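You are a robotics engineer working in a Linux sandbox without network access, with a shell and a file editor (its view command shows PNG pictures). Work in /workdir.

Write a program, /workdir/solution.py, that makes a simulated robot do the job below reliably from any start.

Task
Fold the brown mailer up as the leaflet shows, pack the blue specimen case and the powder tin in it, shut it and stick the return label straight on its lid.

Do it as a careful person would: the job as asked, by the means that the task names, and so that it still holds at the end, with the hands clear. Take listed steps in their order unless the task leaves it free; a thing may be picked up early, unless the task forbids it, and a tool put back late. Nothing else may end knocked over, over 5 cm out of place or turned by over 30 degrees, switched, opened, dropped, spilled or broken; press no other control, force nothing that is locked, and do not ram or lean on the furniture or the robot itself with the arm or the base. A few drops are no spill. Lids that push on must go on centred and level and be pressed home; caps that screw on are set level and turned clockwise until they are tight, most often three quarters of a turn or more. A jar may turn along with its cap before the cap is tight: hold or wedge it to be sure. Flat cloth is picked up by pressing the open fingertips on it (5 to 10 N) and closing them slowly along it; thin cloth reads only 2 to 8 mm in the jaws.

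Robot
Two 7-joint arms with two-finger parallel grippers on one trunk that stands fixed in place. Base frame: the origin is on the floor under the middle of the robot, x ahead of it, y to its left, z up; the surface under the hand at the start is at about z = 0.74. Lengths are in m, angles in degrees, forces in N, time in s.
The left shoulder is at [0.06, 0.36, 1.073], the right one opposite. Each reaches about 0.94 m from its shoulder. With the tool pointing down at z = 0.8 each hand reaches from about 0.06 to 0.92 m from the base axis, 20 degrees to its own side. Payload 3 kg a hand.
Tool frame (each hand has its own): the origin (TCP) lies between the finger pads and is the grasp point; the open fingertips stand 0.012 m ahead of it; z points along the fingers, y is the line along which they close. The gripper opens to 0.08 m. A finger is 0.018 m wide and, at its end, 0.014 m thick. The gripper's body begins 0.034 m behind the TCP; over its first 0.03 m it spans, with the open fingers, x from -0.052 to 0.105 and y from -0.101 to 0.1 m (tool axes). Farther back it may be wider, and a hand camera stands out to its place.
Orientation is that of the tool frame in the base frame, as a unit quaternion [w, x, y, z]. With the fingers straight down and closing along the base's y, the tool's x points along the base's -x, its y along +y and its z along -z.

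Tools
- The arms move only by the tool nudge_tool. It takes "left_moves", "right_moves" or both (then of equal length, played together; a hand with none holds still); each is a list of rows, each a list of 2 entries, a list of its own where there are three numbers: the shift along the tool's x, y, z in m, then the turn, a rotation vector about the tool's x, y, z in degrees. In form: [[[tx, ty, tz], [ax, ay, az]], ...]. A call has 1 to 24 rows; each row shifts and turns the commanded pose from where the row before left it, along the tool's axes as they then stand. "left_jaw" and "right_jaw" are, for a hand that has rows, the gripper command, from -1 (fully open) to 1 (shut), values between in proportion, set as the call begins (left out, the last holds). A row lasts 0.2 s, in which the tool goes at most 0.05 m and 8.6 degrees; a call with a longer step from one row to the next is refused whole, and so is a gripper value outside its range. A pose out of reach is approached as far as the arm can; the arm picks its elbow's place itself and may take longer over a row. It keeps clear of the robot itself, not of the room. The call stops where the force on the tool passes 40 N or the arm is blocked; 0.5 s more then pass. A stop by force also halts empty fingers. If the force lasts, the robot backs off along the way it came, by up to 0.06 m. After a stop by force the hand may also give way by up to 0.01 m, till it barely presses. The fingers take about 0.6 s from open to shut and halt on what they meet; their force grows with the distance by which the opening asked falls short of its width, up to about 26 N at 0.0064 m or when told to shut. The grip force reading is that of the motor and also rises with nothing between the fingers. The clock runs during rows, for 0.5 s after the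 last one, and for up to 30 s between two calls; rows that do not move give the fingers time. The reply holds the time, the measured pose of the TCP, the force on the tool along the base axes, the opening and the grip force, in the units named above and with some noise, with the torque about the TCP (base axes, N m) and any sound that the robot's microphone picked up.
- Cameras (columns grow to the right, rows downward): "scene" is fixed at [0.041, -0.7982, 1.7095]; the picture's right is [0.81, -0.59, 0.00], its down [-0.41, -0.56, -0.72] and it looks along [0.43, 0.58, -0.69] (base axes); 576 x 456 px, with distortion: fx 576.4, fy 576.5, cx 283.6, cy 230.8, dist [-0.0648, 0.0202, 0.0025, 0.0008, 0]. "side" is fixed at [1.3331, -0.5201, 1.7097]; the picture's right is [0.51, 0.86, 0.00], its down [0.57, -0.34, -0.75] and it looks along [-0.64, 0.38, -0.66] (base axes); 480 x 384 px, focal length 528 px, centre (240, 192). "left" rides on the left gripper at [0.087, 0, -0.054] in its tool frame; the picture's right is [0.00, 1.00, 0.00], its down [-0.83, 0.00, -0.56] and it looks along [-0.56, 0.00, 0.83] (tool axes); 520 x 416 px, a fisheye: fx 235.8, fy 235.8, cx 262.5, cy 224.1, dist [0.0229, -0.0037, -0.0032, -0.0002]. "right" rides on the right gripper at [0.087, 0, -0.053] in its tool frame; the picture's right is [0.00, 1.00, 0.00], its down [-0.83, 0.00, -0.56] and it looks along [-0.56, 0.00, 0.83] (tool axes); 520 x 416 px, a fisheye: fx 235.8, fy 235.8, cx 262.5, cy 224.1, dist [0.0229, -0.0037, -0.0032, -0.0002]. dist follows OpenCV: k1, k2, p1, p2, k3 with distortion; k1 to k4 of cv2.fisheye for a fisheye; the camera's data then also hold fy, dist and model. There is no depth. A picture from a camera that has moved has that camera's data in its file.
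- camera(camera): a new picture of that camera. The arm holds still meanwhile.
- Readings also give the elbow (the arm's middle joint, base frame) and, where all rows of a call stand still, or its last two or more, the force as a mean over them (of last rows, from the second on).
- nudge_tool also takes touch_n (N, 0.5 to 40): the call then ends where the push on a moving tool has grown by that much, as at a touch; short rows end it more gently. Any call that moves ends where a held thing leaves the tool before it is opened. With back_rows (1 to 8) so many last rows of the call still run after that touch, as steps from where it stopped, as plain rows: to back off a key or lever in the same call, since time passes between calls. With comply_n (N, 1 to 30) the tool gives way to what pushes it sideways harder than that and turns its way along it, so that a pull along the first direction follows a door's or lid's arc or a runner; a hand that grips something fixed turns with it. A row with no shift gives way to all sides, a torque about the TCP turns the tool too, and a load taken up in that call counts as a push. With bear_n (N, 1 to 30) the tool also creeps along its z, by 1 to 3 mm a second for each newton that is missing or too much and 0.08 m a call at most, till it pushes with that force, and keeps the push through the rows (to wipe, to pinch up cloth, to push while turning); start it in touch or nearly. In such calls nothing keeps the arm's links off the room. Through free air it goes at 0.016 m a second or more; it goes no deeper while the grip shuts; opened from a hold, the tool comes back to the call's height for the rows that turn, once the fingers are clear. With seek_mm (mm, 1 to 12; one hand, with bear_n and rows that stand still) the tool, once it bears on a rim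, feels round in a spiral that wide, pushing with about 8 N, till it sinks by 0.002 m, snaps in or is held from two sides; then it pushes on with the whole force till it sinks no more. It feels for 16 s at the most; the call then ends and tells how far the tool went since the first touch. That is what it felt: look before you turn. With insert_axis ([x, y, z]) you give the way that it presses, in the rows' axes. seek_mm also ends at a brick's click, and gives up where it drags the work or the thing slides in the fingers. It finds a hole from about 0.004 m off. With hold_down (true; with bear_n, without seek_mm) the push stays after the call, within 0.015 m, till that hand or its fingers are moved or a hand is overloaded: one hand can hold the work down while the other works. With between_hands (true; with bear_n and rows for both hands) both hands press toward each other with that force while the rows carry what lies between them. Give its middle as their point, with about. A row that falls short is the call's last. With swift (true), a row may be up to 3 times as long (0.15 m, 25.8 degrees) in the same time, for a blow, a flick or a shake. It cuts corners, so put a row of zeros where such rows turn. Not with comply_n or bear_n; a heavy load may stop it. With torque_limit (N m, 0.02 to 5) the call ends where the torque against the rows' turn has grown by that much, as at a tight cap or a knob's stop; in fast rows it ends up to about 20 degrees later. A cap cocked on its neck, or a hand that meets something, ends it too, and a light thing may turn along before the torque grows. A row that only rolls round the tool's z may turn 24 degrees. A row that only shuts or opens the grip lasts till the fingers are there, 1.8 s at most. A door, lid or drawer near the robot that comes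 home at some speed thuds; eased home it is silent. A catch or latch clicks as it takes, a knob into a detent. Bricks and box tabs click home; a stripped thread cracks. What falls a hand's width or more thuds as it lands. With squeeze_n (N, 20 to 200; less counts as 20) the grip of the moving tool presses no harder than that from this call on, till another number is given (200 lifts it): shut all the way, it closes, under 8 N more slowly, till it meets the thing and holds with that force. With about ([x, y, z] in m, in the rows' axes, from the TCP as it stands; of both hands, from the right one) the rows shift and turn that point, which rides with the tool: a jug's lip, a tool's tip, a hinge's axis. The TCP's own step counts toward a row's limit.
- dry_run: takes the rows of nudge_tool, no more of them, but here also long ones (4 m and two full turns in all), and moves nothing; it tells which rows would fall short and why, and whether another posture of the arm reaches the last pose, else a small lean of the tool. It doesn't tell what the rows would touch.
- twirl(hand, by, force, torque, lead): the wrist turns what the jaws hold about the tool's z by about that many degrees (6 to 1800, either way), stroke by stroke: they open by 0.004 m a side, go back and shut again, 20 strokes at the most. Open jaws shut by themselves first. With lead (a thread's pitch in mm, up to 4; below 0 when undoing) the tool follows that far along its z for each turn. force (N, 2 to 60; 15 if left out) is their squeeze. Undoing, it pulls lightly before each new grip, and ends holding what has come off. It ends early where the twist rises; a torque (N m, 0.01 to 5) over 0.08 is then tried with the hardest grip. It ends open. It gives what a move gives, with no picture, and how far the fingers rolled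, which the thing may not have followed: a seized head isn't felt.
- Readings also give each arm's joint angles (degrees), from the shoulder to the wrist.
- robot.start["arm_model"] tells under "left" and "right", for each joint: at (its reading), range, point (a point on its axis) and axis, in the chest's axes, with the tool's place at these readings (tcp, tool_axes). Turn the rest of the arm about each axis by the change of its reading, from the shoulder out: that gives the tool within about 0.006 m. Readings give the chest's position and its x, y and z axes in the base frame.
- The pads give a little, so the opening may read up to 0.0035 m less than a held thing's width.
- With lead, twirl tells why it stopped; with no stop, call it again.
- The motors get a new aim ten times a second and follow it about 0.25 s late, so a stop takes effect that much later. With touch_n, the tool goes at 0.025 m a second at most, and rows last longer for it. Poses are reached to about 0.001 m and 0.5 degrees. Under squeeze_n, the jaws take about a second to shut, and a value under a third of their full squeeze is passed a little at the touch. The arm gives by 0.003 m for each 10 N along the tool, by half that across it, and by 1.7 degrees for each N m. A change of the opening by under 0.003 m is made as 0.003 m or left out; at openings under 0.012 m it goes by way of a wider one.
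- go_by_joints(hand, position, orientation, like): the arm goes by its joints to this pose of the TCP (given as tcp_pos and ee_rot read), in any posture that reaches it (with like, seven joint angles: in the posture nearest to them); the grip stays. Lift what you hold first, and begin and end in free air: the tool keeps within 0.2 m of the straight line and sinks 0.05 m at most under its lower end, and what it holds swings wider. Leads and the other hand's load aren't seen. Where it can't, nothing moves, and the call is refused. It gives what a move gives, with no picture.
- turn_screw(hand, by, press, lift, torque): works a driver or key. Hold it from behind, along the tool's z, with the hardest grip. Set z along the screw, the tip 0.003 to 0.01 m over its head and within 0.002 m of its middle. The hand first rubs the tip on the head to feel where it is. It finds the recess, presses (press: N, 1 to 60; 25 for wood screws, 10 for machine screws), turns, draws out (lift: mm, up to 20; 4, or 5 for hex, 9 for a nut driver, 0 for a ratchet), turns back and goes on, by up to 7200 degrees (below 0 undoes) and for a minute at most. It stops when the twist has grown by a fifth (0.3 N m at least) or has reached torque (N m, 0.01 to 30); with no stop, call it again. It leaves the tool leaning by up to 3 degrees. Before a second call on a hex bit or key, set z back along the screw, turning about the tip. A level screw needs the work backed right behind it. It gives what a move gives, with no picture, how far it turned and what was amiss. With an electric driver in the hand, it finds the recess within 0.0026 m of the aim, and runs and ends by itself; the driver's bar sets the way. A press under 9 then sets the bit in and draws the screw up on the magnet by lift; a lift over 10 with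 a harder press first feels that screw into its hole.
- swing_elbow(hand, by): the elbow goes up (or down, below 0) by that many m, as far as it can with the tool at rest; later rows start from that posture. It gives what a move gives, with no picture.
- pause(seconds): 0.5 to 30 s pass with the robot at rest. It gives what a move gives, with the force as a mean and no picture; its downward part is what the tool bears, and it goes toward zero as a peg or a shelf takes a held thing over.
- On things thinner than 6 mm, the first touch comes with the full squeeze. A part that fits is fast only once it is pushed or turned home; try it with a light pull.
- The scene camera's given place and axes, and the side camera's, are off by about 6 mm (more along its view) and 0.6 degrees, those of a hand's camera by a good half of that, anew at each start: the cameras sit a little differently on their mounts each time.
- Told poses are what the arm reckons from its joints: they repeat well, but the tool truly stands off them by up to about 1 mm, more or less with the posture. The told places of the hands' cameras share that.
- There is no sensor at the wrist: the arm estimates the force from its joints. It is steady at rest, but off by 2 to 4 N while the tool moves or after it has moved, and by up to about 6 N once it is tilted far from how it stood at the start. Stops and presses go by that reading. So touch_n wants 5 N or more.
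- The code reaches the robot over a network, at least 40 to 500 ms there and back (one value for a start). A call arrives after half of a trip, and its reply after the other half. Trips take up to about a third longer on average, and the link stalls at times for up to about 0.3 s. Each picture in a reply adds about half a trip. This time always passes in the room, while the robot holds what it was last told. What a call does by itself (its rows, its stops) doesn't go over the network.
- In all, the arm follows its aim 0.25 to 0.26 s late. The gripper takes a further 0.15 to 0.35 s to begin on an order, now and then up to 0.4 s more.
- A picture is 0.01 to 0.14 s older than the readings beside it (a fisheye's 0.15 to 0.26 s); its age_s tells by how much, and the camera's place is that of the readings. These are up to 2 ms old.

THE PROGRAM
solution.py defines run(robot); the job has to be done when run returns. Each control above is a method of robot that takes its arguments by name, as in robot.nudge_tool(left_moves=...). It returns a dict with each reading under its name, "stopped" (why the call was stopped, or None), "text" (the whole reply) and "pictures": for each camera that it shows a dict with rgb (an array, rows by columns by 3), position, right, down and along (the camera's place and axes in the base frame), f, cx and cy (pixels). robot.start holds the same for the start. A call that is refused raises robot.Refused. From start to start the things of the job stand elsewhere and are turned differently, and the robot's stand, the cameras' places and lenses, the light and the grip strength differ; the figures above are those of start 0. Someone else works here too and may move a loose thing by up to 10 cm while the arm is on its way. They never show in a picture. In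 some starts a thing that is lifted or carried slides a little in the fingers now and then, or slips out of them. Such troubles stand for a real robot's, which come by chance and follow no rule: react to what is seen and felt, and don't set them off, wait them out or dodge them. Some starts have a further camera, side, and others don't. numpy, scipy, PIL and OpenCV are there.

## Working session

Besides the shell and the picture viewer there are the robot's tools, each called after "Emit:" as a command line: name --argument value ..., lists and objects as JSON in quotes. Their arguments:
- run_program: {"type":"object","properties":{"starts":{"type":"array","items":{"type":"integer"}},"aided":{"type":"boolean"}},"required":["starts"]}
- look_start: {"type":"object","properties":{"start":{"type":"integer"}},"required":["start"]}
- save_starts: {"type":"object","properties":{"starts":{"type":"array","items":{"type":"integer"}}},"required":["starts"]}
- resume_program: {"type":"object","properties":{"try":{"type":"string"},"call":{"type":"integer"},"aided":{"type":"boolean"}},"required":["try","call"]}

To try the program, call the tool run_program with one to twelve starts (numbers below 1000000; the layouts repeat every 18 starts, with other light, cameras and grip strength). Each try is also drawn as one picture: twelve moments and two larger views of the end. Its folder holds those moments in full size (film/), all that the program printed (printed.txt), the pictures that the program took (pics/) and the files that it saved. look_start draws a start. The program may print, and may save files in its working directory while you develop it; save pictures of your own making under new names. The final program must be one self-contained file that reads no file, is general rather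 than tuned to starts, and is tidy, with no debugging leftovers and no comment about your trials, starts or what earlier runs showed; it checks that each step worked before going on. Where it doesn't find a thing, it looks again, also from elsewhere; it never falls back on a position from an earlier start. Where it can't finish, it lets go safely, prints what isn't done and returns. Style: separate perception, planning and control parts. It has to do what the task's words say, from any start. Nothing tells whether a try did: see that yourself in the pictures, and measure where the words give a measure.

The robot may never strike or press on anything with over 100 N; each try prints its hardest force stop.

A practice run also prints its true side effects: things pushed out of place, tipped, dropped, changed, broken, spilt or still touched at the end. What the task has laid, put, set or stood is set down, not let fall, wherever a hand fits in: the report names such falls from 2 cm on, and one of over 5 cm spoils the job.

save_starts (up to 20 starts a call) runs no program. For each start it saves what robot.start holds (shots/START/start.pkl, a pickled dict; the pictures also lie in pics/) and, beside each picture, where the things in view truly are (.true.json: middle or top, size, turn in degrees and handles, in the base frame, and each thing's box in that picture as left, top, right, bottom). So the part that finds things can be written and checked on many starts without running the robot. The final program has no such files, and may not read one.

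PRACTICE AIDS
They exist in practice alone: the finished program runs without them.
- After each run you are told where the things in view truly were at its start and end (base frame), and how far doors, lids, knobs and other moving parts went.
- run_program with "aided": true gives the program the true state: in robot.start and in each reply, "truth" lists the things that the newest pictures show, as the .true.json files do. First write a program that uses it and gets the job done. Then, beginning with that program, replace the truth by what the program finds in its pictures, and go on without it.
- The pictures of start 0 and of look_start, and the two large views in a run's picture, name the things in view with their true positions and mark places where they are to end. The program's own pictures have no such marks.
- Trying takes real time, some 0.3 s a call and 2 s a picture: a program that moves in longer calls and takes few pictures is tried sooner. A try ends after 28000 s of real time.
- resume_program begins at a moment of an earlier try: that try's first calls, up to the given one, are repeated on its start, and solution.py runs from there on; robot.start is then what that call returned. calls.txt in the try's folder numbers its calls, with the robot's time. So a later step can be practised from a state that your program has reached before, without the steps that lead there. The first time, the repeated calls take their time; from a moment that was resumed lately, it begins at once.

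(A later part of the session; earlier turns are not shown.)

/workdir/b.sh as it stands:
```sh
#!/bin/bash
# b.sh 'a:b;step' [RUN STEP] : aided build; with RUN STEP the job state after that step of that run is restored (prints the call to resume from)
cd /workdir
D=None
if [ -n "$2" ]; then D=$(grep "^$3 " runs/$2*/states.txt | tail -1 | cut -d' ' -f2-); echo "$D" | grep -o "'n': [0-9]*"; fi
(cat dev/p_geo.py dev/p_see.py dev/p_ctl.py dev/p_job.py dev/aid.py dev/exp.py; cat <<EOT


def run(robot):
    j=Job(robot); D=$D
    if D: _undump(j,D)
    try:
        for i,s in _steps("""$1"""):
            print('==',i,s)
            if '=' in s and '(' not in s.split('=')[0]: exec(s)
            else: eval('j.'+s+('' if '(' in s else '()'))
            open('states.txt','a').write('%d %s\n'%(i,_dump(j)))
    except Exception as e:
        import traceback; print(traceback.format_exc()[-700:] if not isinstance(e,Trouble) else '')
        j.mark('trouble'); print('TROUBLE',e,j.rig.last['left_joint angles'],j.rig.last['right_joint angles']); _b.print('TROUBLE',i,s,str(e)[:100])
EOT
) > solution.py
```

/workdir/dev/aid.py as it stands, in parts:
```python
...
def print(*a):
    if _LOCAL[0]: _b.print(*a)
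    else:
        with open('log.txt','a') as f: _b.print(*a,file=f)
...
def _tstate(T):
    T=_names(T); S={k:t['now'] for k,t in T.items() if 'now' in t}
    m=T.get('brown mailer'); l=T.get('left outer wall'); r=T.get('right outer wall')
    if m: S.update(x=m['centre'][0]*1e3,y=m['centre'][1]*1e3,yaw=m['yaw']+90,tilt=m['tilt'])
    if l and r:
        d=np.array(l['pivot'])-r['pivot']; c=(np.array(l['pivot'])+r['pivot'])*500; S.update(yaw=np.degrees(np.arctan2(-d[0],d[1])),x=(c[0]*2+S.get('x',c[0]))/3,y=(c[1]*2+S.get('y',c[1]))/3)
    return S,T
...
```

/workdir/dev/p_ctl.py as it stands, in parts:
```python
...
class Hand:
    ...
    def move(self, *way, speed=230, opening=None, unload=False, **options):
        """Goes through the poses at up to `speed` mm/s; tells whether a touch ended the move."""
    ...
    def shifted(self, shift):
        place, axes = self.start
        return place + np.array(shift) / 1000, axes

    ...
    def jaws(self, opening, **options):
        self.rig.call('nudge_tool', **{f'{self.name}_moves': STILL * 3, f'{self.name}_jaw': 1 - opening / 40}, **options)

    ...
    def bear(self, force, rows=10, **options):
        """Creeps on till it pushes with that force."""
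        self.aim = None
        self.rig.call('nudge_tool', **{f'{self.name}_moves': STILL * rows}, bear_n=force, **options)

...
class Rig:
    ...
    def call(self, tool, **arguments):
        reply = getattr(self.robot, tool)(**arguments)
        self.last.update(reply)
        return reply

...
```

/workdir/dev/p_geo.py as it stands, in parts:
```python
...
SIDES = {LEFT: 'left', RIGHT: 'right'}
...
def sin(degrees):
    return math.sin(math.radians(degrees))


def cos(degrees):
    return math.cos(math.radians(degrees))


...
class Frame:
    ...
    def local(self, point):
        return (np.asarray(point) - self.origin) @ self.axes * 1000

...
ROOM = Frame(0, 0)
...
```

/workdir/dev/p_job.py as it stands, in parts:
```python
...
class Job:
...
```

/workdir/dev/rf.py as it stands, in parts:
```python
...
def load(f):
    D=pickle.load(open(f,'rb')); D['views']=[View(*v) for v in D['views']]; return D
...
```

```bash
cd /workdir; cat dev/sim.py | cut -c1-260
```

```text
"""Local stand-in for the robot: my own rough model of mailer and hands."""
import os,warnings; os.environ['MUJOCO_GL']='disable'
import numpy as np, mujoco, cv2, copy, pickle
from scipy.spatial.transform import Rotation as Rot
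from kin import Arm,S as S0
import geo
from fk2 import fk,step_ik,ARM
def mir(P,su=1,sv=1): return [(su*u,sv*v) for u,v in P]
EAR=[(55.5,85),(113.5,85),(111.5,108),(99,132),(60,132),(55.5,128)]
WING=[(118,76.8),(120,88),(126,100),(136,112),(149,123),(161,131),(191,131),(208,76.8)]
PAN={'base':(None,None,None,[(-51.5,-88.3),(51.5,-88.3),(51.5,88.3),(-51.5,88.3)],0),
 'front wall':('base',(-51.5,0),(0,1),[(-51.5,-85),(-114.3,-85),(-114.3,85),(-51.5,85)],170),
 'back wall':('base',(51.5,0),(0,-1),[(51.5,-85),(114.3,-85),(114.3,85),(51.5,85)],170),
 'lid':('back wall',(114.3,0),(0,-1),[(114.3,-77.5),(214.3,-77.5),(214.3,77.5),(114.3,77.5)],155),
 'tuck flap':('lid',(214.3,0),(0,-1),[(214.3,-71),(255,-71),(268,-58),(268,58),(255,71),(214.3,71)],142)}
for n,s in (('left',1),('right',-1)):
    PAN[n+' front ear']=('front wall',(-84,85*s),(s,0),mir(EAR,-1,s),58)
    PAN[n+' back ear']=('back wall',(84,85*s),(s,0),mir(EAR,1,s),58)
    PAN[n+' lid wing']=('lid',(163,76.8*s),(s,0),mir(WING,1,s),90)
    PAN[n+' outer wall']=('base',(0,88.3*s),(s,0),mir([(-53,88.3),(53,88.3),(53,151.4),(-53,151.4)],1,s),106)
    PAN[n+' wall top']=(n+' outer wall',(0,151.4*s),(s,0),mir([(-49,151.4),(49,151.4),(49,158.1),(-49,158.1)],1,s),98)
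    PAN[n+' inner wall']=(n+' wall top',(0,158.1*s),(s,0),mir([(-49,158.1),(49,158.1),(46.5,219.2),(-46.5,219.2)],1,s),98)
def f(*a): return ' '.join('%.6g'%x for x in a)
DOWN=np.array([[-1.,0,0],[0,1,0],[0,0,-1]])
class Refused(Exception): pass
class Sim:
    Refused=Refused
    def __init__(s,x=.535,y=-.007,yaw=-3,keep=.56,k=.16,gam=1,edge=.365,mu=.65,mut=.45,feeder=(.574,-.346,4),case=(.519,.277,-102),tin=(.634,.325),log=True,seed=0,noise=.0004):
        s.keep=keep; s.log=log; s.rng=np.random.default_rng(seed); s.noise=noise; s.edge=edge
        A='';
        def body(n):
            nonlocal A
            par,piv,ax,P,L=PAN[n]; P=np.array(P)/1e3
            A+=f'<mesh name="{n}" vertex="{f(*[c for u,v in P for z in (-.0015,.0015) for c in (u,v,z)])}"/>'
            if par is None: t=f'<body name="{n}" pos="{f(x,y,.7415)}" euler="0 0 {yaw}"><freejoint/>'
            else:
                kk=k*(L/170)**gam
                t=f'<body name="{n}"><joint name="{n}" pos="{f(piv[0]/1e3,piv[1]/1e3,0)}" axis="{f(*ax,0)}" stiffness="{kk}" damping="{kk*.02}" frictionloss="{kk*.04}" armature="2e-5" range="-70 175" solreflimit=".004 1" solimplimit=".99 .999 .001"/>'
            t+=f'<geom name="{n}" type="mesh" mesh="{n}" density="170" friction=".62" rgba=".75 .58 .36 1"/>'
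            if 'inner' in n: t+=f'<site name="{n}" pos="{f(0,.2192*np.sign(P[0,1]),0)}"/>'
            if par is None: t+=''.join(f'<site name="slot {m}" pos="{f(0,.0816*q,.0019)}"/>' for m,q in (('left',1),('right',-1)))
            return t+''.join(body(c) for c in PAN if PAN[c][0]==n)+'</body>'
        B=body('base'); H=''; E=''; U=''
        def box(n,a,b,c,col='.9 .9 .9 1',ex=''): return f'<geom name="{n}" type="box" pos="{f(*[(p[0]+p[1])/2e3 for p in (a,b,c)])}" size="{f(*[abs(p[0]-p[1])/2e3 for p in (a,b,c)])}" rgba="{col}" {ex}/>'
        def hull(n,secs):
            nonlocal A
            A+=f'<mesh name="{n}" vertex="{f(*[c/1e3 for z,x0,x1,y0,y1 in secs for xx in (x0,x1) for yy in (y0,y1) for c in (xx,yy,z)])}"/>'
        hull('hb',[(-34,-19,19,-100,100),(-50,-26,26,-102,102),(-100,-31,31,-100,100),(-110,-31,31,-45,45)])
        hull('f1',[(12.2,-8,8,2,13),(11.2,-9,9,2,14),(-36,-10.5,10.5,3,26)]); hull('f-1',[(12.2,-8,8,-2,-13),(11.2,-9,9,-2,-14),(-36,-10.5,10.5,-3,-26)])
        for h,col in (('left','.6 .8 1 1'),('right','.7 .8 .7 1')):
            ex='mass="0" friction=".4"'
            H+=f'<body name="{h}" gravcomp="1"><inertial pos="0 0 0" mass="3" diaginertia=".02 .02 .02"/>'+''.join(f'<joint name="{h}{i}" type="slide" axis="{a}" damping="250"/>' for i,a in enumerate(('1 0 0','0 1 0','0 0 1')))+f'<joint name="{h}r" type="ball"
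            H+=f'<geom name="{h} body" type="mesh" mesh="hb" rgba="{col}" {ex}/>'+box(h+' block',(-53,-25),(-17,17),(-45,-83),'.2 .2 .2 1',ex)+box(h+' cam',(80,114),(-15,15),(-50,-83),'.3 .3 .3 1',ex)+box(h+' bracket',(25,90),(-12,12),(-68,-83),'.3 .3 .3 1',ex
            H+=f'<geom name="{h} link7" type="cylinder" size=".045 .04" pos="0 0 -.15" rgba="{col}" {ex}/><geom name="{h} link6" type="cylinder" size=".055 .06" pos="0 0 -.25" rgba="{col}" {ex}/>'
            for q in (1,-1):
                H+=f'<body name="{h} f{q}" gravcomp="1"><joint name="{h} f{q}" type="slide" axis="0 {q} 0" range="0 .04" damping="60" armature=".2"/><geom name="{h} finger{q}" type="mesh" mesh="f{q}" mass=".05" friction="{mu}" rgba=".35 .35 .4 1"/>'+''.join(f'
            H+='</body>'; E+=f'<joint joint1="{h} f1" joint2="{h} f-1" solref=".004 1" solimp=".99 .999 .001"/><connect name="tab {h}" site1="{h} inner wall" site2="slot {h}" active="false" solref=".01 1"/>'
            U+=f'<exclude body1="{h} f1" body2="{h} f-1"/><exclude body1="{h} outer wall" body2="{h} inner wall"/>'
        xml=f'''<mujoco><option timestep=".001" integrator="implicitfast" cone="elliptic" impratio="10" noslip_iterations="3"><flag multiccd="enable"/></option>
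<default><geom solref=".004 1" solimp=".98 .998 .0005"/></default><asset>{A}</asset><worldbody>
{box('table',(edge*1e3,1300),(-900,900),(700,740),'.8 .79 .68 1',f'friction="{mut}" priority="1"')}
<geom name="feeder" type="box" size=".059 .06 .0375" pos="{f(feeder[0],feeder[1],.7775)}" euler="0 0 {feeder[2]}" rgba=".25 .25 .3 1"/>
<geom name="label" type="box" size=".04 .03 .0003" pos="{f(feeder[0]-.043*np.cos(np.radians(feeder[2])),feeder[1]-.043*np.sin(np.radians(feeder[2])),.8155)}" euler="0 0 {feeder[2]}" rgba="1 1 1 1" contype="0" conaffinity="0"/>
<geom name="leaflet" type="box" size=".002 .21 .15" pos="{edge+.52} {y} .876" euler="0 25 0" rgba="1 1 1 1"/>
<body name="blue specimen case" pos="{f(case[0],case[1],.749)}" euler="0 0 {case[2]}"><freejoint/><geom name="case" type="box" size=".038 .024 .009" mass=".04" friction=".45" rgba=".1 .3 .9 1"/></body>
<body name="powder tin" pos="{f(tin[0],tin[1],.749)}"><freejoint/><geom name="tin" type="cylinder" size=".0245 .009" mass=".04" friction=".45" rgba=".5 .5 .52 1"/></body>
{B}{H}</worldbody><equality>{E}</equality><contact>{U}</contact></mujoco>'''
        s.m=m=mujoco.MjModel.from_xml_string(xml); s.d=d=mujoco.MjData(m)
        s.J=[n for n in PAN if n!='base']; s.qa=np.array([m.joint(n).qposadr[0] for n in s.J])
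        s.keep=np.array([keep*(.94 if n=='back wall' else 1) for n in s.J])
        s.h={}; s.rest=np.zeros(len(s.J))
        for h,p in (('left',(.5916,.3554,1.0518)),('right',(.516,-.1548,1.0747))):
            j=m.joint(h+'0'); o=dict(q=j.qposadr[0],v=j.dofadr[0],p=np.array(p),R=DOWN.copy(),w=.08,wc=.08,F=np.zeros(3),hold=None,sq=26.)
            d.qpos[o['q']:o['q']+3]=p; d.qpos[o['q']+3:o['q']+7]=[0,0,1,0]; d.qpos[o['q']+7:o['q']+9]=.04; s.h[h]=o
        s.gn=[m.geom(i).name for i in range(m.ngeom)]; s.hits={}; s.frames=[]; s.calls=0; s.sound=''
        s.arm={h:Arm(h) for h in s.h}; s.near={}; s.traj=[]; s.step=0
        for h in s.h: s.h[h]['j']=s.arm[h].at.copy()
        mujoco.mj_forward(m,d); s.start=s.reply(None); s.start['pictures']={h:s.picture(h) for h in s.h}
    def picture(s,h):
        p,R=s.pose(h); c=dict(S0['pictures'][h]); c.update(position=p+R@(.087,0,-.054),right=R[:,1],down=R@(-.827,0,-.562),along=R@(-.562,0,.827))
        jj,ii=np.meshgrid(np.arange(520),np.arange(416)); true=dict(c,position=p+R@(.089,-.002,-.050))
        D=geo.rays(true,np.c_[jj.ravel(),ii.ravel()]); o=true['position']; Z=np.full(len(D),9.); im=np.full((len(D),3),.25)
        if not hasattr(s,'H'): s.hulls()
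        for i,(V,T,N) in enumerate(s.H):
            if '#' in s.gn[i] or s.gn[i] in (h+' cam',h+' bracket',h+' link7',h+' link6'): continue
            Q=s.d.geom_xmat[i].reshape(3,3); W=V@Q.T+s.d.geom_xpos[i]-o; N=np.unique(np.round(N,5),axis=0)@Q.T; off=(W@N.T).max(0)
            cc=W.mean(0); r=np.linalg.norm(W-cc,axis=1).max(); L=np.linalg.norm(cc); k=np.nonzero(D@cc>np.sqrt(L*L-r*r))[0] if L>r else np.arange(len(D))
            dn=D[k]@N.T; t=off/np.where(abs(dn)<1e-9,1e-9,dn); t0=np.where(dn<0,t,-9); a=t0.argmax(1); t0=t0.max(1); ok=(t0<np.where(dn>=0,t,9).min(1))&(t0>0)&(t0<Z[k])
            Z[k[ok]]=t0[ok]; im[k[ok]]=s.m.geom_rgba[i,:3]*(.62+.38*(N[a[ok]]@(-.4,-.3,.85)))[:,None]
        im=cv2.GaussianBlur(im.reshape(416,520,3),(0,0),.8)*255; c['rgb']=(im+s.rng.normal(0,1.5,im.shape)).clip(0,255).astype(np.uint8); return c
    def kin(s):
        s.traj.append((s.step,[(*s.pose(h),s.d.qpos[s.h[h]['q']+7]) for h in s.h]))
        for h,o in s.h.items():
            o['j'],e=step_ik(h,o['j'],o['p'],o['R'])
            if e>2 and e>s.near.get(h+' IK',(0,))[0]: s.near[h+' IK']=(round(e),np.round(o['j']).astype(int).tolist())
        g=lambda n:s.m.geom(n).id
        for h in s.h:
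            for a in ('body','block','cam','finger1','finger-1','link7','link6'):
                for b in ('feeder','label','leaflet','case','tin','table'):
                    if 'finger' in a and b=='table': continue
                    dist=mujoco.mj_geomDistance(s.m,s.d,g(h+' '+a),g(b),.012,None) or 1
                    if dist<.012: k=h[0]+a[:6]+'~'+b; s.near[k]=min(s.near.get(k,99),round(dist*1e3))
    def state(s): return pickle.dumps((s.d.qpos.copy(),s.d.qvel.copy(),s.rest.copy(),s.d.eq_active.copy(),s.h,s.d.time))
    def restore(s,b):
        s.d.qpos[:],s.d.qvel[:],s.rest[:],s.d.eq_active[:],s.h,s.d.time=pickle.loads(b); mujoco.mj_forward(s.m,s.d); s.start=s.reply(None)
    def pose(s,h):
        o=s.h[h]; R=np.zeros(9); mujoco.mju_quat2Mat(R,s.d.qpos[o['q']+3:o['q']+7]); return s.d.qpos[o['q']:o['q']+3].copy(),R.reshape(3,3)
    def tick(s,vel={}):
        m,d=s.m,s.d; dt=.004
        for h,o in s.h.items():
            v,w=vel.get(h,(np.zeros(3),np.zeros(3)))
            if o['hold'] is not None and h not in vel:
                ax,n=o['hold']; v=ax*np.clip((n+o['F']@ax)*.002,-.01,.01)
            o['p']=o['p']+v*dt
            if w.any():
                q=np.zeros(4); a=np.linalg.norm(w); mujoco.mju_axisAngle2Quat(q,w/a,a*dt); Q=np.zeros(9); mujoco.mju_quat2Mat(Q,q); o['R']=Q.reshape(3,3)@o['R']
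            p,R=s.pose(h); e=o['p']-p; z=R[:,2]; F=6600*e-3300*z*(z@e); D=R.T@o['R']; r=.5*np.array([D[2,1]-D[1,2],D[0,2]-D[2,0],D[1,0]-D[0,1]])
            d.qfrc_applied[o['v']:o['v']+3]=F+250*v; d.qfrc_applied[o['v']+3:o['v']+6]=34*r+1.6*(R.T@w)
            o['F']=.8*o['F']+.2*d.qfrc_constraint[o['v']:o['v']+3]
            o['wc']+=np.clip(o['w']-o['wc'],-.13*dt,.13*dt)
            d.qfrc_applied[o['v']+6:o['v']+8]=np.clip((o['wc']-d.qpos[o['q']+7]-d.qpos[o['q']+8])*4000,-o['sq'],26)
        q=d.qpos[s.qa]; s.rest=np.minimum(np.maximum(s.rest,np.minimum(q-.227,np.where(q>0,s.keep*q,9))),q+.4)
        e=q-s.rest; m.qpos_spring[s.qa]=q-np.where(e>.227,.227+.04*(e-.227),e)
        mujoco.mj_step(m,d,4)
    def watch(s):
        m,d=s.m,s.d; F=np.zeros(6); acc={}
        for i in range(d.ncon):
            a,b=sorted((s.gn[d.contact.geom1[i]].split('#')[0],s.gn[d.contact.geom2[i]].split('#')[0]))
            if any(k in a+b for k in ('body','block','cam','bracket','link','finger','feeder','leaflet')):
                mujoco.mj_contactForce(m,d,i,F); k=(a+'~'+b).replace('finger-1','f').replace('finger1','f'); acc[k]=acc.get(k,0)+F[0]
        for k,v in acc.items(): s.hits[k]=max(s.hits.get(k,0),v)
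        for h in s.h:
            e=m.equality('tab '+h).id
            if not d.eq_active[e] and np.linalg.norm(d.site(h+' inner wall').xpos-d.site('slot '+h).xpos)<.002: d.eq_active[e]=1; s.sound='heard: click'
    def idle(s,t):
        for i in range(int(t/.02)):
            for j in range(5): s.tick()
            s.watch()
    def nudge_tool(s,left_moves=None,right_moves=None,left_jaw=None,right_jaw=None,touch_n=None,bear_n=None,hold_down=False,insert_axis=None,squeeze_n=None,**kw):
        assert not kw,kw
        mv={h:r for h,r in (('left',left_moves),('right',right_moves)) if r}; stop=None; n=len(list(mv.values())[0]); assert n<=24
        for h,j in (('left',left_jaw),('right',right_jaw)):
            if h in mv:
                s.h[h]['hold']=None
                if j is not None: s.h[h]['w']=.04*(1-j) if j<1 else -.01
                if squeeze_n: s.h[h]['sq']=min(26,squeeze_n)
        F0={h:s.h[h]['F'].copy() for h in mv}; goal={h:(s.h[h]['p'].copy(),s.h[h]['R'].copy()) for h in mv}
        for i in range(n):
            vel={}; T=.2
            for h in mv:
                t,r=np.array(mv[h][i][0],float),np.array(mv[h][i][1],float)
                if np.linalg.norm(t)>.05 or (np.linalg.norm(r)>8.6 and (r[0] or r[1] or abs(r[2])>24)): raise Refused('long row')
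                if touch_n: T=max(T,np.ceil(np.linalg.norm(t)/.025/.02)*.02)
                vel[h]=(s.h[h]['R']@t,s.h[h]['R']@np.radians(r))
            for k in range(int(round(T/.02))):
                V={h:(v/T,w/T) for h,(v,w) in vel.items()}
                if bear_n:
                    for h in mv:
                        o=s.h[h]; ax=o['R']@np.array(insert_axis if insert_axis is not None else (0,0,1.)); miss=bear_n+o['F']@ax
                        V[h]=(V[h][0]+ax*np.clip(miss*.002,-.03,.03),V[h][1])
                for j in range(5): s.tick(V)
                s.watch()
                for h,o in s.h.items():
                    if np.linalg.norm(o['F'])>40: stop=f'stopped in row {i+1} ({h} hand): the force on the tool passed its limit at {np.linalg.norm(o["F"]):.0f} N'
                    elif touch_n and h in mv and np.linalg.norm(o['F']-F0[h])>touch_n: stop=f'stopped in row {i+1} ({h} hand): the force on the tool changed by as much as was asked'
                if stop: break
            s.kin()
            if stop:
                for h in mv: s.h[h]['p'],s.h[h]['R']=s.pose(h)
                break
        if hold_down and not stop:
            for h in mv: o=s.h[h]; o['hold']=(o['R']@np.array(insert_axis if insert_axis is not None else (0,0,1.)),bear_n)
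        s.idle(.5); return s.reply(stop)
    def go_by_joints(s,hand,position,orientation,like):
        o=s.h[hand]; w,x,y,z=orientation; q0=o['j'].copy(); q1,e=step_ik(hand,np.array(like),np.array(position),Rot.from_quat([x,y,z,w]).as_matrix(),8); n=int(abs(q1-q0).max()/10)+3
        for t in np.linspace(0,1,n)[1:]:
            o['j']=q0+t*(q1-q0); p,R,_,_=fk(ARM[hand],o['j']); V={hand:((p-o['p'])/.2,Rot.from_matrix(R@o['R'].T).as_rotvec()/.2)}
            for k in range(10):
                for j in range(5): s.tick(V)
                s.watch()
            s.kin()
        s.idle(.5); return s.reply(None)
    def pause(s,seconds): s.idle(min(seconds,1)); return s.reply(None)
    def camera(s,camera): r=s.reply(None); r['pictures']={camera:s.picture(camera)}; return r
    def truth(s):
        d=s.d; T=[]
        for n,name in (('base','brown mailer'),('blue specimen case',)*2,('powder tin',)*2):
            b=d.body(n); R=b.xmat.reshape(3,3); T.append(dict(name=name,centre=b.xpos.round(4).tolist(),yaw=round(np.degrees(np.arctan2(-R[1,1],-R[0,1])),1) if n=='base' else round(np.degrees(np.arctan2(R[1,0],R[0,0]))),tilt=round(np.degrees(np.arccos(min(1,R[
        for n,q in zip(s.J,s.qa):
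            b=d.body(n); R=b.xmat.reshape(3,3); T.append(dict(name='brown mailer '+n,now=round(np.degrees(d.qpos[q]),1),pivot=d.joint(n).xanchor.tolist(),axis=d.joint(n).xaxis.tolist()))
        return T
    def reply(s,stop):
        r=dict(stopped=stop,text=s.sound,clock=s.d.time,pictures={},**{k:S0[k] for k in ('arm_model','chest position','chest axes')},truth=s.truth()); s.sound=''; s.calls+=1
        for h,o in s.h.items():
            p,R=s.pose(h); r[h+'_tcp_pos']=p.tolist(); r[h+'_ee_rot']=s.d.qpos[o['q']+3:o['q']+7].tolist(); r[h+'_joint angles']=o['j'].tolist(); r[h+'_ft_force']=o['F'].round(1).tolist()
            r[h+'_gripper_width']=round(float(s.d.qpos[o['q']+7]+s.d.qpos[o['q']+8]),4); r[h+'_grasp_force']=-s.d.qfrc_applied[o['v']+6]
        return r
    def gap(s):
        a=[i for i,n in enumerate(s.gn) if '#' not in n and n.startswith('left') and not n[5:] in [k[5:] for k in PAN]]; b=[i for i,n in enumerate(s.gn) if '#' not in n and n.startswith('right') and not n[6:] in [k[6:] for k in PAN]]
        return min(mujoco.mj_geomDistance(s.m,s.d,i,j,.3,None) or 1 for i in a for j in b)
    def report(s,tag=''):
        T=s.truth(); short=lambda k:''.join(w[0] for w in k.split()[2:])
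        print('%-10s t%.0f'%(tag,s.d.time),np.round(T[0]['centre'],3),T[0]['yaw'],'tilt',T[0]['tilt'],' '.join('%s=%.0f'%(short(t['name']),t['now']) for t in T[3:] if abs(t['now'])>2.5 and not (s.d.eq_active.all() and abs(t['now']-90)<4 and ('wall' in t['name'
        if s.hits: print('      ',', '.join('%s %.1f'%(k.replace('left','L').replace('right','R'),v) for k,v in s.hits.items() if v>.05))
        if s.near: print('       NEAR',s.near)
        s.hits={}; s.near={}
    def hulls(s):
        from scipy.spatial import ConvexHull
        m=s.m; s.H=[]
        for i in range(m.ngeom):
            z=m.geom_size[i]; t=m.geom_type[i]
            if t==7: k=m.geom_dataid[i]; V=m.mesh_vert[m.mesh_vertadr[k]:m.mesh_vertadr[k]+m.mesh_vertnum[k]].astype(float)
            elif t in (6,2): z=z if t==6 else z[0]; V=np.array([[x,y,w] for x in (-1,1) for y in (-1,1) for w in (-1,1)])*z
            elif t==6: V=np.array([[x,y,w] for x in (-1,1) for y in (-1,1) for w in (-1,1)])*z
            else: V=np.array([[z[0]*np.cos(a),z[0]*np.sin(a),w*z[1]] for a in np.arange(12)*np.pi/6 for w in (-1,1)])
            c=ConvexHull(V); s.H.append((V,c.simplices,c.equations[:,:3]))
    def shot(s,tag='',az=-130,el=25,size=.5,at=None,W=320,H=260,hide=('leaflet',)):
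        m,d=s.m,s.d; at=d.body('base').xpos+[.02,0,.07] if at is None else np.array(at); a,e=np.radians([az,el])
        n=np.array([np.cos(a)*np.cos(e),np.sin(a)*np.cos(e),np.sin(e)]); r=np.cross([0,0,1],n); r/=np.linalg.norm(r); u=np.cross(n,r)
        if not hasattr(s,'H'): s.hulls()
        Z=np.full((H,W),-9.); g=np.full((H,W),-1); im=np.full((H,W,3),.3); A=np.array([r*W/size,-u*W/size,n]); jj,ii=np.meshgrid(np.arange(W),np.arange(H)); L=np.array([-.4,-.3,.85])
        for i,(V,T,N) in enumerate(s.H):
            if '#' in s.gn[i] or s.gn[i] in hide or (s.gn[i]=='feeder' and el<15): continue
            R=d.geom_xmat[i].reshape(3,3); P=(V@R.T+d.geom_xpos[i]-at)@A.T+[W/2,H/2,0]; N=N@R.T
            for t,nn in zip(T,N):
                if nn@n<1e-3: continue
                Q=P[t]; k=np.zeros((H,W),np.uint8); cv2.fillConvexPoly(k,np.round(Q[:,:2]*16).astype(np.int32),1,8,4); k=k>0
                try: c=np.linalg.solve(np.c_[Q[:,:2],np.ones(3)],Q[:,2])
                except Exception: continue
                z=np.clip(c[0]*jj[k]+c[1]*ii[k]+c[2],Q[:,2].min(),Q[:,2].max()); w=z>Z[k]; y,x=ii[k][w],jj[k][w]
                Z[y,x]=z[w]; g[y,x]=i; im[y,x]=m.geom_rgba[i,:3]*(.62+.38*(nn@L))
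        ed=(g!=np.roll(g,1,0))|(g!=np.roll(g,1,1)); im[ed]*=.45; im=(im*255).clip(0,255).astype(np.uint8)
        cv2.putText(im,tag,(3,12),0,.45,(255,60,60),1); s.frames.append(im)
    def film(s,path='v/a.png',cols=4):
        F=s.frames; F=F+[F[0]*0]*(-len(F)%cols); cv2.imwrite(path,np.vstack([np.hstack(F[i:i+cols]) for i in range(0,len(F),cols)])[:,:,::-1])
```

```bash
cd /workdir; ls runs/047_start2 runs/047_start2/film runs/047_start2/pics | head -80; cat dev/mont.py; cat dev/ks.py | head -40 | cut -c1-200
```

```text
runs/047_start2:
calls.txt
film
film.png
log.txt
look01.pkl
look02.pkl
look03.pkl
look04.pkl
look05.pkl
look06.pkl
look07.pkl
look08.pkl
look09.pkl
look10.pkl
moves.pkl
pics
printed.txt
solution.py
states.txt

runs/047_start2/film:
00_0s.png
01_25s.png
02_44s.png
03_71s.png
04_96s.png
05_122s.png
06_147s.png
07_186s.png
08_232s.png
09_294s.png
10_347s.png
11_415s.png

runs/047_start2/pics:
000_left.json
000_left.png
000_right.json
000_right.png
000_scene.json
000_scene.png
000_side.json
000_side.png
005_right.json
005_right.png
009_right.json
009_right.png
012_right.json
012_right.png
016_right.json
016_right.png
020_left.json
020_left.png
024_left.json
024_left.png
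027_left.json
027_left.png
031_left.json
031_left.png
037_left.json
037_left.png
051_left.json
051_left.png
075_left.json
075_left.png
096_left.json
096_left.png
120_right.json
120_right.png
149_left.json
149_left.png
175_right.json
175_right.png
194_right.json
194_right.png
203_left.json
203_left.png
import sys,cv2,numpy as np
# mont.py cols scale files[:x0,y0,x1,y1]
cols=int(sys.argv[1]); W=int(sys.argv[2]); F=[]
for a in sys.argv[3:]:
    p,*c=a.split(':'); im=cv2.imread(p)
    if c: x0,y0,x1,y1=map(int,c[0].split(',')); im=im[y0:y1,x0:x1]
    im=cv2.resize(im,(W,int(W*.8)),interpolation=cv2.INTER_CUBIC); cv2.putText(im,p.split('/')[-1][:-4],(3,14),0,.5,(0,0,255),1); F.append(im)
F+=[F[0]*0]*(-len(F)%cols); cv2.imwrite('v/a.png',np.vstack([np.hstack(F[i:i+cols]) for i in range(0,len(F),cols)]))
"""kinematic-only stand-in: min-norm IK, clearances.  python3 dev/ks.py 'layouts' 'steps' [-v]"""
import os,sys,time,copy; sys.path.insert(0,'/workdir/dev')
from sph import *
import sph,k4
from c2 import truth
def boxdist(F,lo,hi,Sp):
    L=F.local(Sp[:,:3]); d=np.maximum(np.maximum(np.array(lo)-L,L-np.array(hi)),0); return np.linalg.norm(d,axis=1)-Sp[:,3]*1e3
TR=False
class Kin:
    def show(s,h): return '%s @%s sw%.0f gap%.0f'%(np.round(s.q[h]).astype(int),np.round(s.job.box.local(s.P[h][0])).astype(int) if s.job.state else '',swivel(h,s.q[h]),gap(s.q['left'],s.q['right'],s.
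    Refused=Exception
    def __init__(s,obs=[]):
        s.q={h:ARM[h].at.copy() for h in ARM}; s.P={h:fk(ARM[h],s.q[h])[:2] for h in ARM}; s.w={h:.08 for h in ARM}; s.obs=obs; s.t=0; s.rec={}; s.job=None; s.last=None
        s.start=dict(S,**s.reply(None)); s.start['pictures']=S['pictures']
    def note(s,k,v,info=''):
        if k not in s.rec or v<s.rec[k][0]: s.rec[k]=(v,info)
    def watch(s,h,fly=False):
        q=s.q[h]; c=h[0].upper()
        g,nm=gap(s.q['left'],s.q['right'],s.w['left']/2,s.w['right']/2); s.note('gap',g,nm+('*' if fly else ''))
        m=np.minimum(q-ARM[h].rg[:,0],ARM[h].rg[:,1]-q); s.note(c+'lim',m.min(),'j%d=%.0f'%(m.argmin()+1,q[m.argmin()]))
        p,R,P,A=fk(ARM[h],q); J=jac(p,P,A); J[:3]/=.4; s.note(c+'sv',np.linalg.svd(J,compute_uv=False)[-1]*100,'j6=%.0f'%q[5])
        Sp,nm=spheres(h,q,s.w[h]/2); nm=np.array(nm); arm=np.isin(nm,('upper','elbow','fore','bulge','wrist','l6'))
        k=np.ones(len(nm),bool) if fly else arm
        for name,F,lo,hi in s.obs:
            d=boxdist(F,lo,hi,Sp[k]); s.note(c+name,d.min(),nm[k][d.argmin()]+('*' if fly else ''))
        if s.job and s.job.state:
            C=mailer_corners(s.job.state); V=np.vstack([np.linspace(c_[::2],np.roll(c_[::2],1,0),5).reshape(-1,3) for c_ in C])
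            d=(np.linalg.norm(Sp[k,None,:3]-V,axis=2).min(1)-Sp[k,3])*1e3; s.note(c+'box',d.min(),nm[k][d.argmin()]+('*' if fly else ''))
    def nudge_tool(s,left_moves=None,right_moves=None,left_jaw=None,right_jaw=None,touch_n=None,bear_n=None,insert_axis=None,**kw):
        stop=None
        for h,rows,j in (('left',left_moves,left_jaw),('right',right_moves,right_jaw)):
            if not rows: continue
            if j is not None: s.w[h]=max(.04*(1-j),.003)
            p,R=s.P[h]; gone=0
            for i,(t,r) in enumerate(rows):
                s.t+=.2
                if not np.any(t) and not np.any(r): continue
                p=p+R@t; R=R@Rot.from_rotvec(r,degrees=True).as_matrix(); q0=s.q[h]; s.q[h],e=step_ik(h,q0,p,R); s.note(h[0].upper()+'err',-e); gone+=np.linalg.norm(t)
                s.note(h[0].upper()+'jump',-abs(s.q[h]-q0).max())
                if s.last is None or abs(s.last-np.r_[s.q['left'],s.q['right']]).max()>1.5 or i==len(rows)-1: s.watch(h); s.last=np.r_[s.q['left'],s.q['right']]
```

```bash
cd /workdir; grep -l "click" runs/*/printed.txt runs/*/log.txt 2>/dev/null; for r in 034 035 036 037; do for d in runs/${r}_*; do echo "--- $d"; grep -n "pinch\|bear\|palm\|click\|again\|22 " $d/printed.txt | cut -c1-230 | head -24; done; done
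```

```text
runs/036_start0/printed.txt
runs/037_start0/printed.txt
--- runs/034_start0
4:bear10   t299 [0.431, -0.028, 0.741] 0.7 tilt 0 riw=98 row=89 rfe=89 rwt=74 rbe=89 lfe=83 lbe=90 fw=87 F [-2  2 16] [-1  0 10] w 44.5 16.1
7:bear20   t302 [0.431, -0.028, 0.741] 0.7 tilt 0 riw=97 row=89 rfe=89 rwt=74 rbe=89 lfe=83 lbe=90 fw=87 F [-2  2 16] [-2 -4 20] w 44.5 16.1
10:bear28   t306 [0.431, -0.028, 0.741] 1.0 tilt 0 riw=96 row=89 rfe=89 rwt=75 rbe=89 lfe=83 lbe=90 fw=87 F [-2  2 16] [-7 -4 29] w 44.5 16.4
--- runs/035_start0
10:bear10   t324 [0.432, -0.027, 0.741] 0.7 tilt 0 rwt=70 riw=108 lfe=85 row=90 lbe=92 rfe=90 fw=87 F [-2  3  7] [-2  0  8] w 45.0 0.0
14:bear20   t327 [0.432, -0.027, 0.741] 0.7 tilt 0 rwt=70 riw=108 row=90 lfe=85 rfe=90 lbe=92 fw=87 F [-1  3  7] [-5 -3 19] w 45.0 0.0
18:bear30   t331 [0.432, -0.027, 0.741] 0.7 tilt 0 rwt=70 riw=108 row=90 lfe=85 rfe=90 lbe=91 fw=87 F [-1  4  7] [-8 -5 30] w 45.0 0.0
--- runs/036_start0
1:pinch    t321 [0.432, -0.027, 0.742] 0.7 tilt 0 riw=111 row=90 rfe=90 rwt=69 rbe=90 lfe=86 lbe=93 fw=88 F [-1  4 19] [ 0 -1  0] w 44.5 9.1
3:pinch    t325 [0.432, -0.027, 0.742] 0.7 tilt 0 riw=111 row=90 rfe=90 rwt=69 rbe=90 lfe=86 lbe=93 fw=88 F [-1  4 19] [1 1 0] w 44.5 9.1
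5:bear10   t328 [0.432, -0.027, 0.741] 0.6 tilt 0 riw=111 row=90 rfe=90 rwt=69 rbe=90 lfe=86 lbe=93 fw=88 F [ 0  4 18] [-2 -1 10] w 44.5 9.1
7:bear20   t331 [0.432, -0.027, 0.741] 0.6 tilt 0 riw=111 row=90 rfe=90 rwt=69 rbe=90 lfe=86 lbe=93 fw=88 F [ 0  4 18] [-5 -4 21] w 44.5 9.1
9:   * nudge heard: click
10:bear30   t335 [0.432, -0.027, 0.741] 0.6 tilt 0 riw=99 row=90 rfe=90 rwt=82 rbe=90 lfe=86 lbe=93 fw=88 F [ 0  4 18] [-7 -5 28] w 44.5 9.4
14:bear     t341 [0.432, -0.027, 0.741] 1.0 tilt 0 riw=89 row=90 rfe=90 rwt=91 rbe=90 lfe=86 lbe=93 fw=88 F [-2  2 18] [-6  0 28] w 44.2 30.4
--- runs/037_start0
2:under    t363 [0.436, -0.026, 0.762] 1.0 tilt 22 rfe=89 rwt=91 riw=89 row=90 fw=90 rbe=89 liw=5 lwt=6 bw=90 low=9 F [-1  2  3] [ 0 -3  2] w 80.1 2.9
9:22       t392 [0.431, -0.025, 0.742] 1.3 tilt 0 liw=58 low=90 lfe=90 lwt=99 rfe=89 lbe=90 rwt=92 riw=87 row=90 fw=88 rbe=90 F [ 0 -1  1] [0 0 9] w 28.6 2.9
10:pinch    t395 [0.431, -0.026, 0.742] 1.6 tilt 0 liw=110 low=90 lfe=90 lwt=70 rfe=89 lbe=90 rwt=92 riw=87 row=90 fw=88 rbe=90 F [ 2  4 -1] [-1 -3  9] w 9.1 2.9
11:   * nudge heard: click
12:bear     t398 [0.431, -0.026, 0.741] 1.3 tilt 0 liw=98 low=90 lfe=90 lwt=83 lbe=90 rfe=89 rwt=92 riw=87 row=90 fw=88 rbe=90 F [-4 14 31] [ 1 -2  8] w 9.6 2.9
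13:palm     t403 [0.431, -0.026, 0.741] 1.3 tilt 0 liw=86 low=90 lfe=90 lwt=94 lbe=90 rfe=89 rwt=92 riw=87 row=90 fw=88 rbe=90 F [-6  8 31] [ 1 -2  8] w 20.5 2.9
```

```bash
cd /workdir; python3 - <<'E'
import pickle
L=pickle.load(open('runs/047_start2/look10.pkl','rb'))
for k,t in L['things'].items(): print(k,{a:b for a,b in t.items() if a not in('name',)})
E
cat shots/0/pics/*scene*.true.json | head -c 1500
```

```text
brown mailer {'centre': [0.454, 0.057, 0.742], 'size': [0.176, 0.103, 0.003], 'yaw': -90.0, 'tilt': 0, 'foot_top_z': [0.74, 0.743]}
blue specimen case {'centre': [0.536, 0.357, 0.749], 'size': [0.076, 0.048, 0.018], 'yaw': -88.0, 'tilt': 0, 'foot_top_z': [0.74, 0.758]}
inside {'top': [0.458, 0.057, 0.743], 'size': [0.132, 0.076], 'yaw': -90.0}
powder tin {'centre': [0.662, 0.394, 0.749], 'size': [0.049, 0.049, 0.018], 'yaw': -84.0, 'tilt': 0, 'foot_top_z': [0.74, 0.758]}
return label {'centre': [0.563, -0.264, 0.816], 'size': [0.06, 0.08, 0.0], 'yaw': -92.0, 'tilt': 0, 'foot_top_z': [0.815, 0.816]}
front wall {'centre': [0.401, 0.057, 0.773], 'moves': 'turns', 'axis': [0.0, 1.0, 0.0], 'pivot': [0.402, 0.057, 0.742], 'now': 87.6, 'shut_open': [90.0, 0.0]}
right front ear {'centre': [0.423, -0.03, 0.772], 'handles': [[0.44, -0.031, 0.769]], 'moves': 'turns', 'axis': [-0.04, 0.0, 1.0], 'pivot': [0.401, -0.028, 0.774], 'now': 85.2, 'shut_open': [90.0, 0.0]}
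right outer wall {'centre': [0.454, -0.054, 0.764], 'moves': 'turns', 'axis': [-1.0, 0.0, 0.0], 'pivot': [0.454, -0.031, 0.741], 'now': 44.7, 'shut_open': [90.0, 0.0]}
right back ear {'centre': [0.498, -0.029, 0.779], 'handles': [[0.482, -0.03, 0.783]], 'moves': 'turns', 'axis': [-0.45, 0.0, -0.89], 'pivot': [0.52, -0.028, 0.77], 'now': 87.0, 'shut_open': [90.0, 0.0]}
right wall top {'centre': [0.453, -0.079, 0.788], 'moves': 'turns', 'axis': [-1.0, 0.0, 0.0], 'pivot': [0.453, -0.076, 0.786], 'now': 1.2, 'shut_open': [90.0, 0.0]}
left front ear {'centre': [0.424, 0.145, 0.772], 'handles': [[0.441, 0.147, 0.769]], 'moves': 'turns', 'axis': [0.04, 0.0, -1.0], 'pivot': [0.401, 0.142, 0.774], 'now': 83.2, 'shut_open': [90.0, 0.0]}
back wall {'centre': [0.52, 0.057, 0.77], 'moves': 'turns', 'axis': [0.0, -1.0, 0.0], 'pivot': [0.505, 0.057, 0.742], 'now': 63.3, 'shut_open': [90.0, 0.0]}
right inner wall {'centre': [0.453, -0.102, 0.813], 'handles': [[0.453, -0.118, 0.83]], 'moves': 'turns', 'axis': [-1.0, 0.0, 0.0], 'pivot': [0.453, -0.081, 0.791], 'now': 1.2, 'shut_open': [90.0, 0.0]}
left back ear {'centre': [0.499, 0.144, 0.778], 'handles': [[0.482, 0.146, 0.783]], 'moves': 'turns', 'axis': [0.45, 0.0, 0.89], 'pivot': [0.52, 0.142, 0.77], 'now': 84.2, 'shut_open': [90.0, 0.0]}
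lid {'centre': [0.556, 0.057, 0.842], 'moves': 'turns', 'axis': [0.0, -1.0, 0.0], 'pivot': [0.534, 0.057, 0.798], 'now': -0.3, 'shut_open': [90.0, 0.0]}
left outer wall {'centre': [0.454, 0.177, 0.742], 'moves': 'turns', 'axis': [1.0, 0.0, 0.0], 'pivot': [0.454, 0.145, 0.742], 'now': 0.1, 'shut_open': [90.0, 0.0]}
{"time_s": 0.0, "things": [{"name": "brown mailer", "centre": [0.535, -0.007, 0.741], "size": [0.176, 0.103, 0.003], "yaw": -93.0, "tilt": 0, "foot_top_z": [0.74, 0.743], "box": [221, 227, 297, 290]}, {"name": "blue specimen case", "centre": [0.519, 0.277, 0.749], "size": [0.076, 0.048, 0.018], "yaw": -102.0, "tilt": 0, "foot_top_z": [0.74, 0.758], "box": [178, 182, 205, 208]}, {"name": "brown mailer inside", "top": [0.539, -0.007, 0.743], "size": [0.132, 0.076], "yaw": -93.0}, {"name": "powder tin", "centre": [0.634, 0.325, 0.749], "size": [0.049, 0.049, 0.018], "yaw": -96.0, "tilt": 0, "foot_top_z": [0.74, 0.758], "box": [210, 161, 228, 177]}, {"name": "return label", "centre": [0.531, -0.348, 0.816], "size": [0.06, 0.08, 0.0], "yaw": -86.0, "tilt": 0, "foot_top_z": [0.815, 0.816], "box": [331, 313, 383, 355]}, {"name": "brown mailer right wall top", "centre": [0.526, -0.162, 0.741], "moves": "turns", "axis": [-1.0, 0.06, 0.0], "pivot": [0.526, -0.158, 0.741], "now": -0.0, "shut_open": [90.0, 0.0], "box": [275, 289, 314, 310]}, {"name": "brown mailer right outer wall", "centre": [0.528, -0.127, 0.741], "moves": "turns", "axis": [-1.0, 0.06, 0.0], "pivot": [0.53, -0.095, 0.741], "now": -0.0, "shut_open": [90.0, 0.0], "box": [258, 270, 314, 310]}, {"name": "brown mailer right inner wall", "centre": [0.524, -0.196, 0.741], "handles": [[0.523, -0.219, 0.741]], "moves": "turns", "axis": [-1.0, 0.06, 0.0], "pivot": [0.526, -0.165, 0.741], "now": -0.0, "shut_open":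 [90.0, 0.0], "b
```

```bash
cd /workdir
cat > dev/exp.py <<'E'

def tab(j,side,tag):
    S,T=_tstate(j.rig.last['truth']); n=SIDES[side]; h=j.rig.hand[side]
    try:
        a,b,c=[S[n+' '+k] for k in ('outer wall','wall top','inner wall')]
        v=88.3+63.1*cos(a)+6.7*cos(a+b)+64.3*cos(a+b+c); z=1.5+63.1*sin(a)+6.7*sin(a+b)+64.3*sin(a+b+c)
        print('%-7s %.1f %.1f %.1f tab v=%.2f z=%.2f'%(tag,a,b,c,v,z),'w %.1f tip z %.1f'%(h.width,ROOM.local(h.tip)[2]),np.round(h.force).astype(int),'CLICK' if 'click' in j.rig.last['text'] else '')
    except KeyError as e: print(tag,'no',e)
    return 'click' in j.rig.last['text']
def e1(self):
    side=-1; hand=self.right; box=self.box
    hand.move(hand.shifted((0,0,3)),opening=0,speed=6); tab(self,side,'pinch')
    for w in (12,11.3,10.7,10.2,9.7,9.2):
        hand.jaws(w); tab(self,side,'w%.1f'%w)
        for f in (8,16,26):
            hand.bear(f)
            if tab(self,side,' b%d'%f):
                hand.jaws(20); tab(self,side,'open'); hand.bear(28); tab(self,side,'palm'); hand.move(hand.shifted((0,0,14)),speed=20) if 0 else None
                self.rig.call('nudge_tool',right_moves=[[[0,0,-.004],[0,0,0]]]*5); tab(self,side,'off'); return
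        self.rig.call('nudge_tool',right_moves=[[[0,0,-.003],[0,0,0]]]*3,right_jaw=1-16/40); tab(self,side,' up')
        hand.aim=None; hand.move(hand.shifted((0,0,2)),opening=0,speed=4); tab(self,side,'pinch')
Job.e1=e1
E
./b.sh 'e1' 047_start2 16; sed -n 180,186p runs/047_start2/calls.txt | cut -c1-150
```

```text
'n': 175
180 362.9 s nudge_tool
181 363.9 s nudge_tool
182 365.5 s nudge_tool
183 366.9 s nudge_tool
184 368.7 s nudge_tool
185 371.4 s nudge_tool
186 374.1 s nudge_tool
```

Emit:
resume_program --try "047_start2" --call 183 --aided true

```text
start 2: the program ran to its end; ended at 446 s after 37 calls; force stops 1, the hardest at 41 N; side effects: parcel left front ear is still touched; parcel left back ear is still touched; parcel right side is still touched; parcel right inner is still touched; picture: runs/048_start2/film.png
truly, at the start (base frame, m): brown mailer middle [0.579, 0.091, 0.742], turned -131.0 degrees; blue specimen case middle [0.536, 0.357, 0.749], turned -88.0 degrees; brown mailer inside top [0.582, 0.089, 0.743], turned -131.0 degrees; powder tin middle [0.662, 0.394, 0.749], turned -84.0 degrees; return label middle [0.563, -0.264, 0.816], turned -92.0 degrees; label feeder middle [0.606, -0.266, 0.777], turned -92.0 degrees; brown mailer right back ear middle [0.571, -0.043, 0.742], turned to -0.0 degrees (shut 90.0, open 0.0); brown mailer right lid wing middle [0.638, -0.092, 0.742], turned to 0.0 degrees (shut 90.0, open 0.0); brown mailer right inner wall middle [0.456, -0.052, 0.742], turned to 0.0 degrees (shut 90.0, open 0.0); brown mailer right wall top middle [0.478, -0.026, 0.742], turned to 0.0 degrees (shut 90.0, open 0.0); brown mailer right outer wall middle [0.501, 0.0, 0.742], turned to -0.0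 degrees (shut 90.0, open 0.0); brown mailer left front ear middle [0.587, 0.226, 0.742], turned to -0.0 degrees (shut 90.0, open 0.0); brown mailer back wall middle [0.642, 0.037, 0.742], turned to -0.0 degrees (shut 90.0, open 0.0); brown mailer lid middle [0.704, -0.016, 0.742], turned to 0.0 degrees (shut 90.0, open 0.0); brown mailer front wall middle [0.516, 0.145, 0.742], turned to -0.0 degrees (shut 90.0, open 0.0); brown mailer right front ear middle [0.447, 0.063, 0.742], turned to -0.0 degrees (shut 90.0, open 0.0)
truly, at the end (base frame, m): brown mailer middle [0.453, 0.062, 0.742], turned -90.0 degrees; blue specimen case middle [0.536, 0.357, 0.749], turned -88.0 degrees; brown mailer inside top [0.457, 0.062, 0.744], turned -90.0 degrees; powder tin middle [0.662, 0.394, 0.749], turned -84.0 degrees; return label middle [0.563, -0.264, 0.816], turned -92.0 degrees; brown mailer right outer wall middle [0.453, -0.026, 0.774], turned to 90.0 degrees (shut 90.0, open 0.0); brown mailer right inner wall middle [0.453, -0.02, 0.775], turned to 88.8 degrees (shut 90.0, open 0.0); brown mailer right front ear middle [0.422, -0.023, 0.774], turned to 89.5 degrees (shut 90.0, open 0.0); brown mailer right wall top middle [0.453, -0.023, 0.806], turned to 91.7 degrees (shut 90.0, open 0.0); brown mailer right back ear middle [0.483, -0.023, 0.773], turned to 89.5 degrees (shut 90.0, open 0.0); brown mailer left back ear middle [0.483, 0.145, 0.772], turned to 94.8 degrees (shut 90.0, open 0.0); brown mailer left front ear middle [0.422, 0.146, 0.773], turned to 92.1 degrees (shut 90.0, open 0.0); brown mailer left lid wing middle [0.509, 0.163, 0.854], turned to -0.5 degrees (shut 90.0, open 0.0); brown mailer left outer wall middle [0.453, 0.182, 0.742], turned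 to 0.6 degrees (shut 90.0, open 0.0); brown mailer left wall top middle [0.453, 0.217, 0.742], turned to -0.1 degrees (shut 90.0, open 0.0); brown mailer front wall middle [0.399, 0.062, 0.773], turned to 85.8 degrees (shut 90.0, open 0.0)
truly, parts that move: brown mailer right back ear turns from 90 (shut) to 0 (open) degrees: -0 at the start, -0 to 155.7 on the way, 89.5 at the end; brown mailer right lid wing turns from 90 (shut) to 0 (open) degrees: 0 at the start, -0.4 to 0 on the way, -0.4 at the end; brown mailer right inner wall turns from 90 (shut) to 0 (open) degrees: 0 at the start, 0 to 112 on the way, 88.8 at the end; brown mailer right wall top turns from 90 (shut) to 0 (open) degrees: 0 at the start, 0 to 97.3 on the way, 91.7 at the end; brown mailer right outer wall turns from 90 (shut) to 0 (open) degrees: -0 at the start, -2.7 to 90.4 on the way, 90 at the end; brown mailer left front ear turns from 90 (shut) to 0 (open) degrees: -0 at the start, -1.1 to 148.1 on the way, 92.1 at the end; brown mailer back wall turns from 90 (shut) to 0 (open) degrees: -0 at the start, -0 to 129.6 on the way, 87.8 at the end; brown mailer lid turns from 90 (shut) to 0 (open) degrees: 0 at the start, -0.3 to 4.1 on the way, -0.3 at the end
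```

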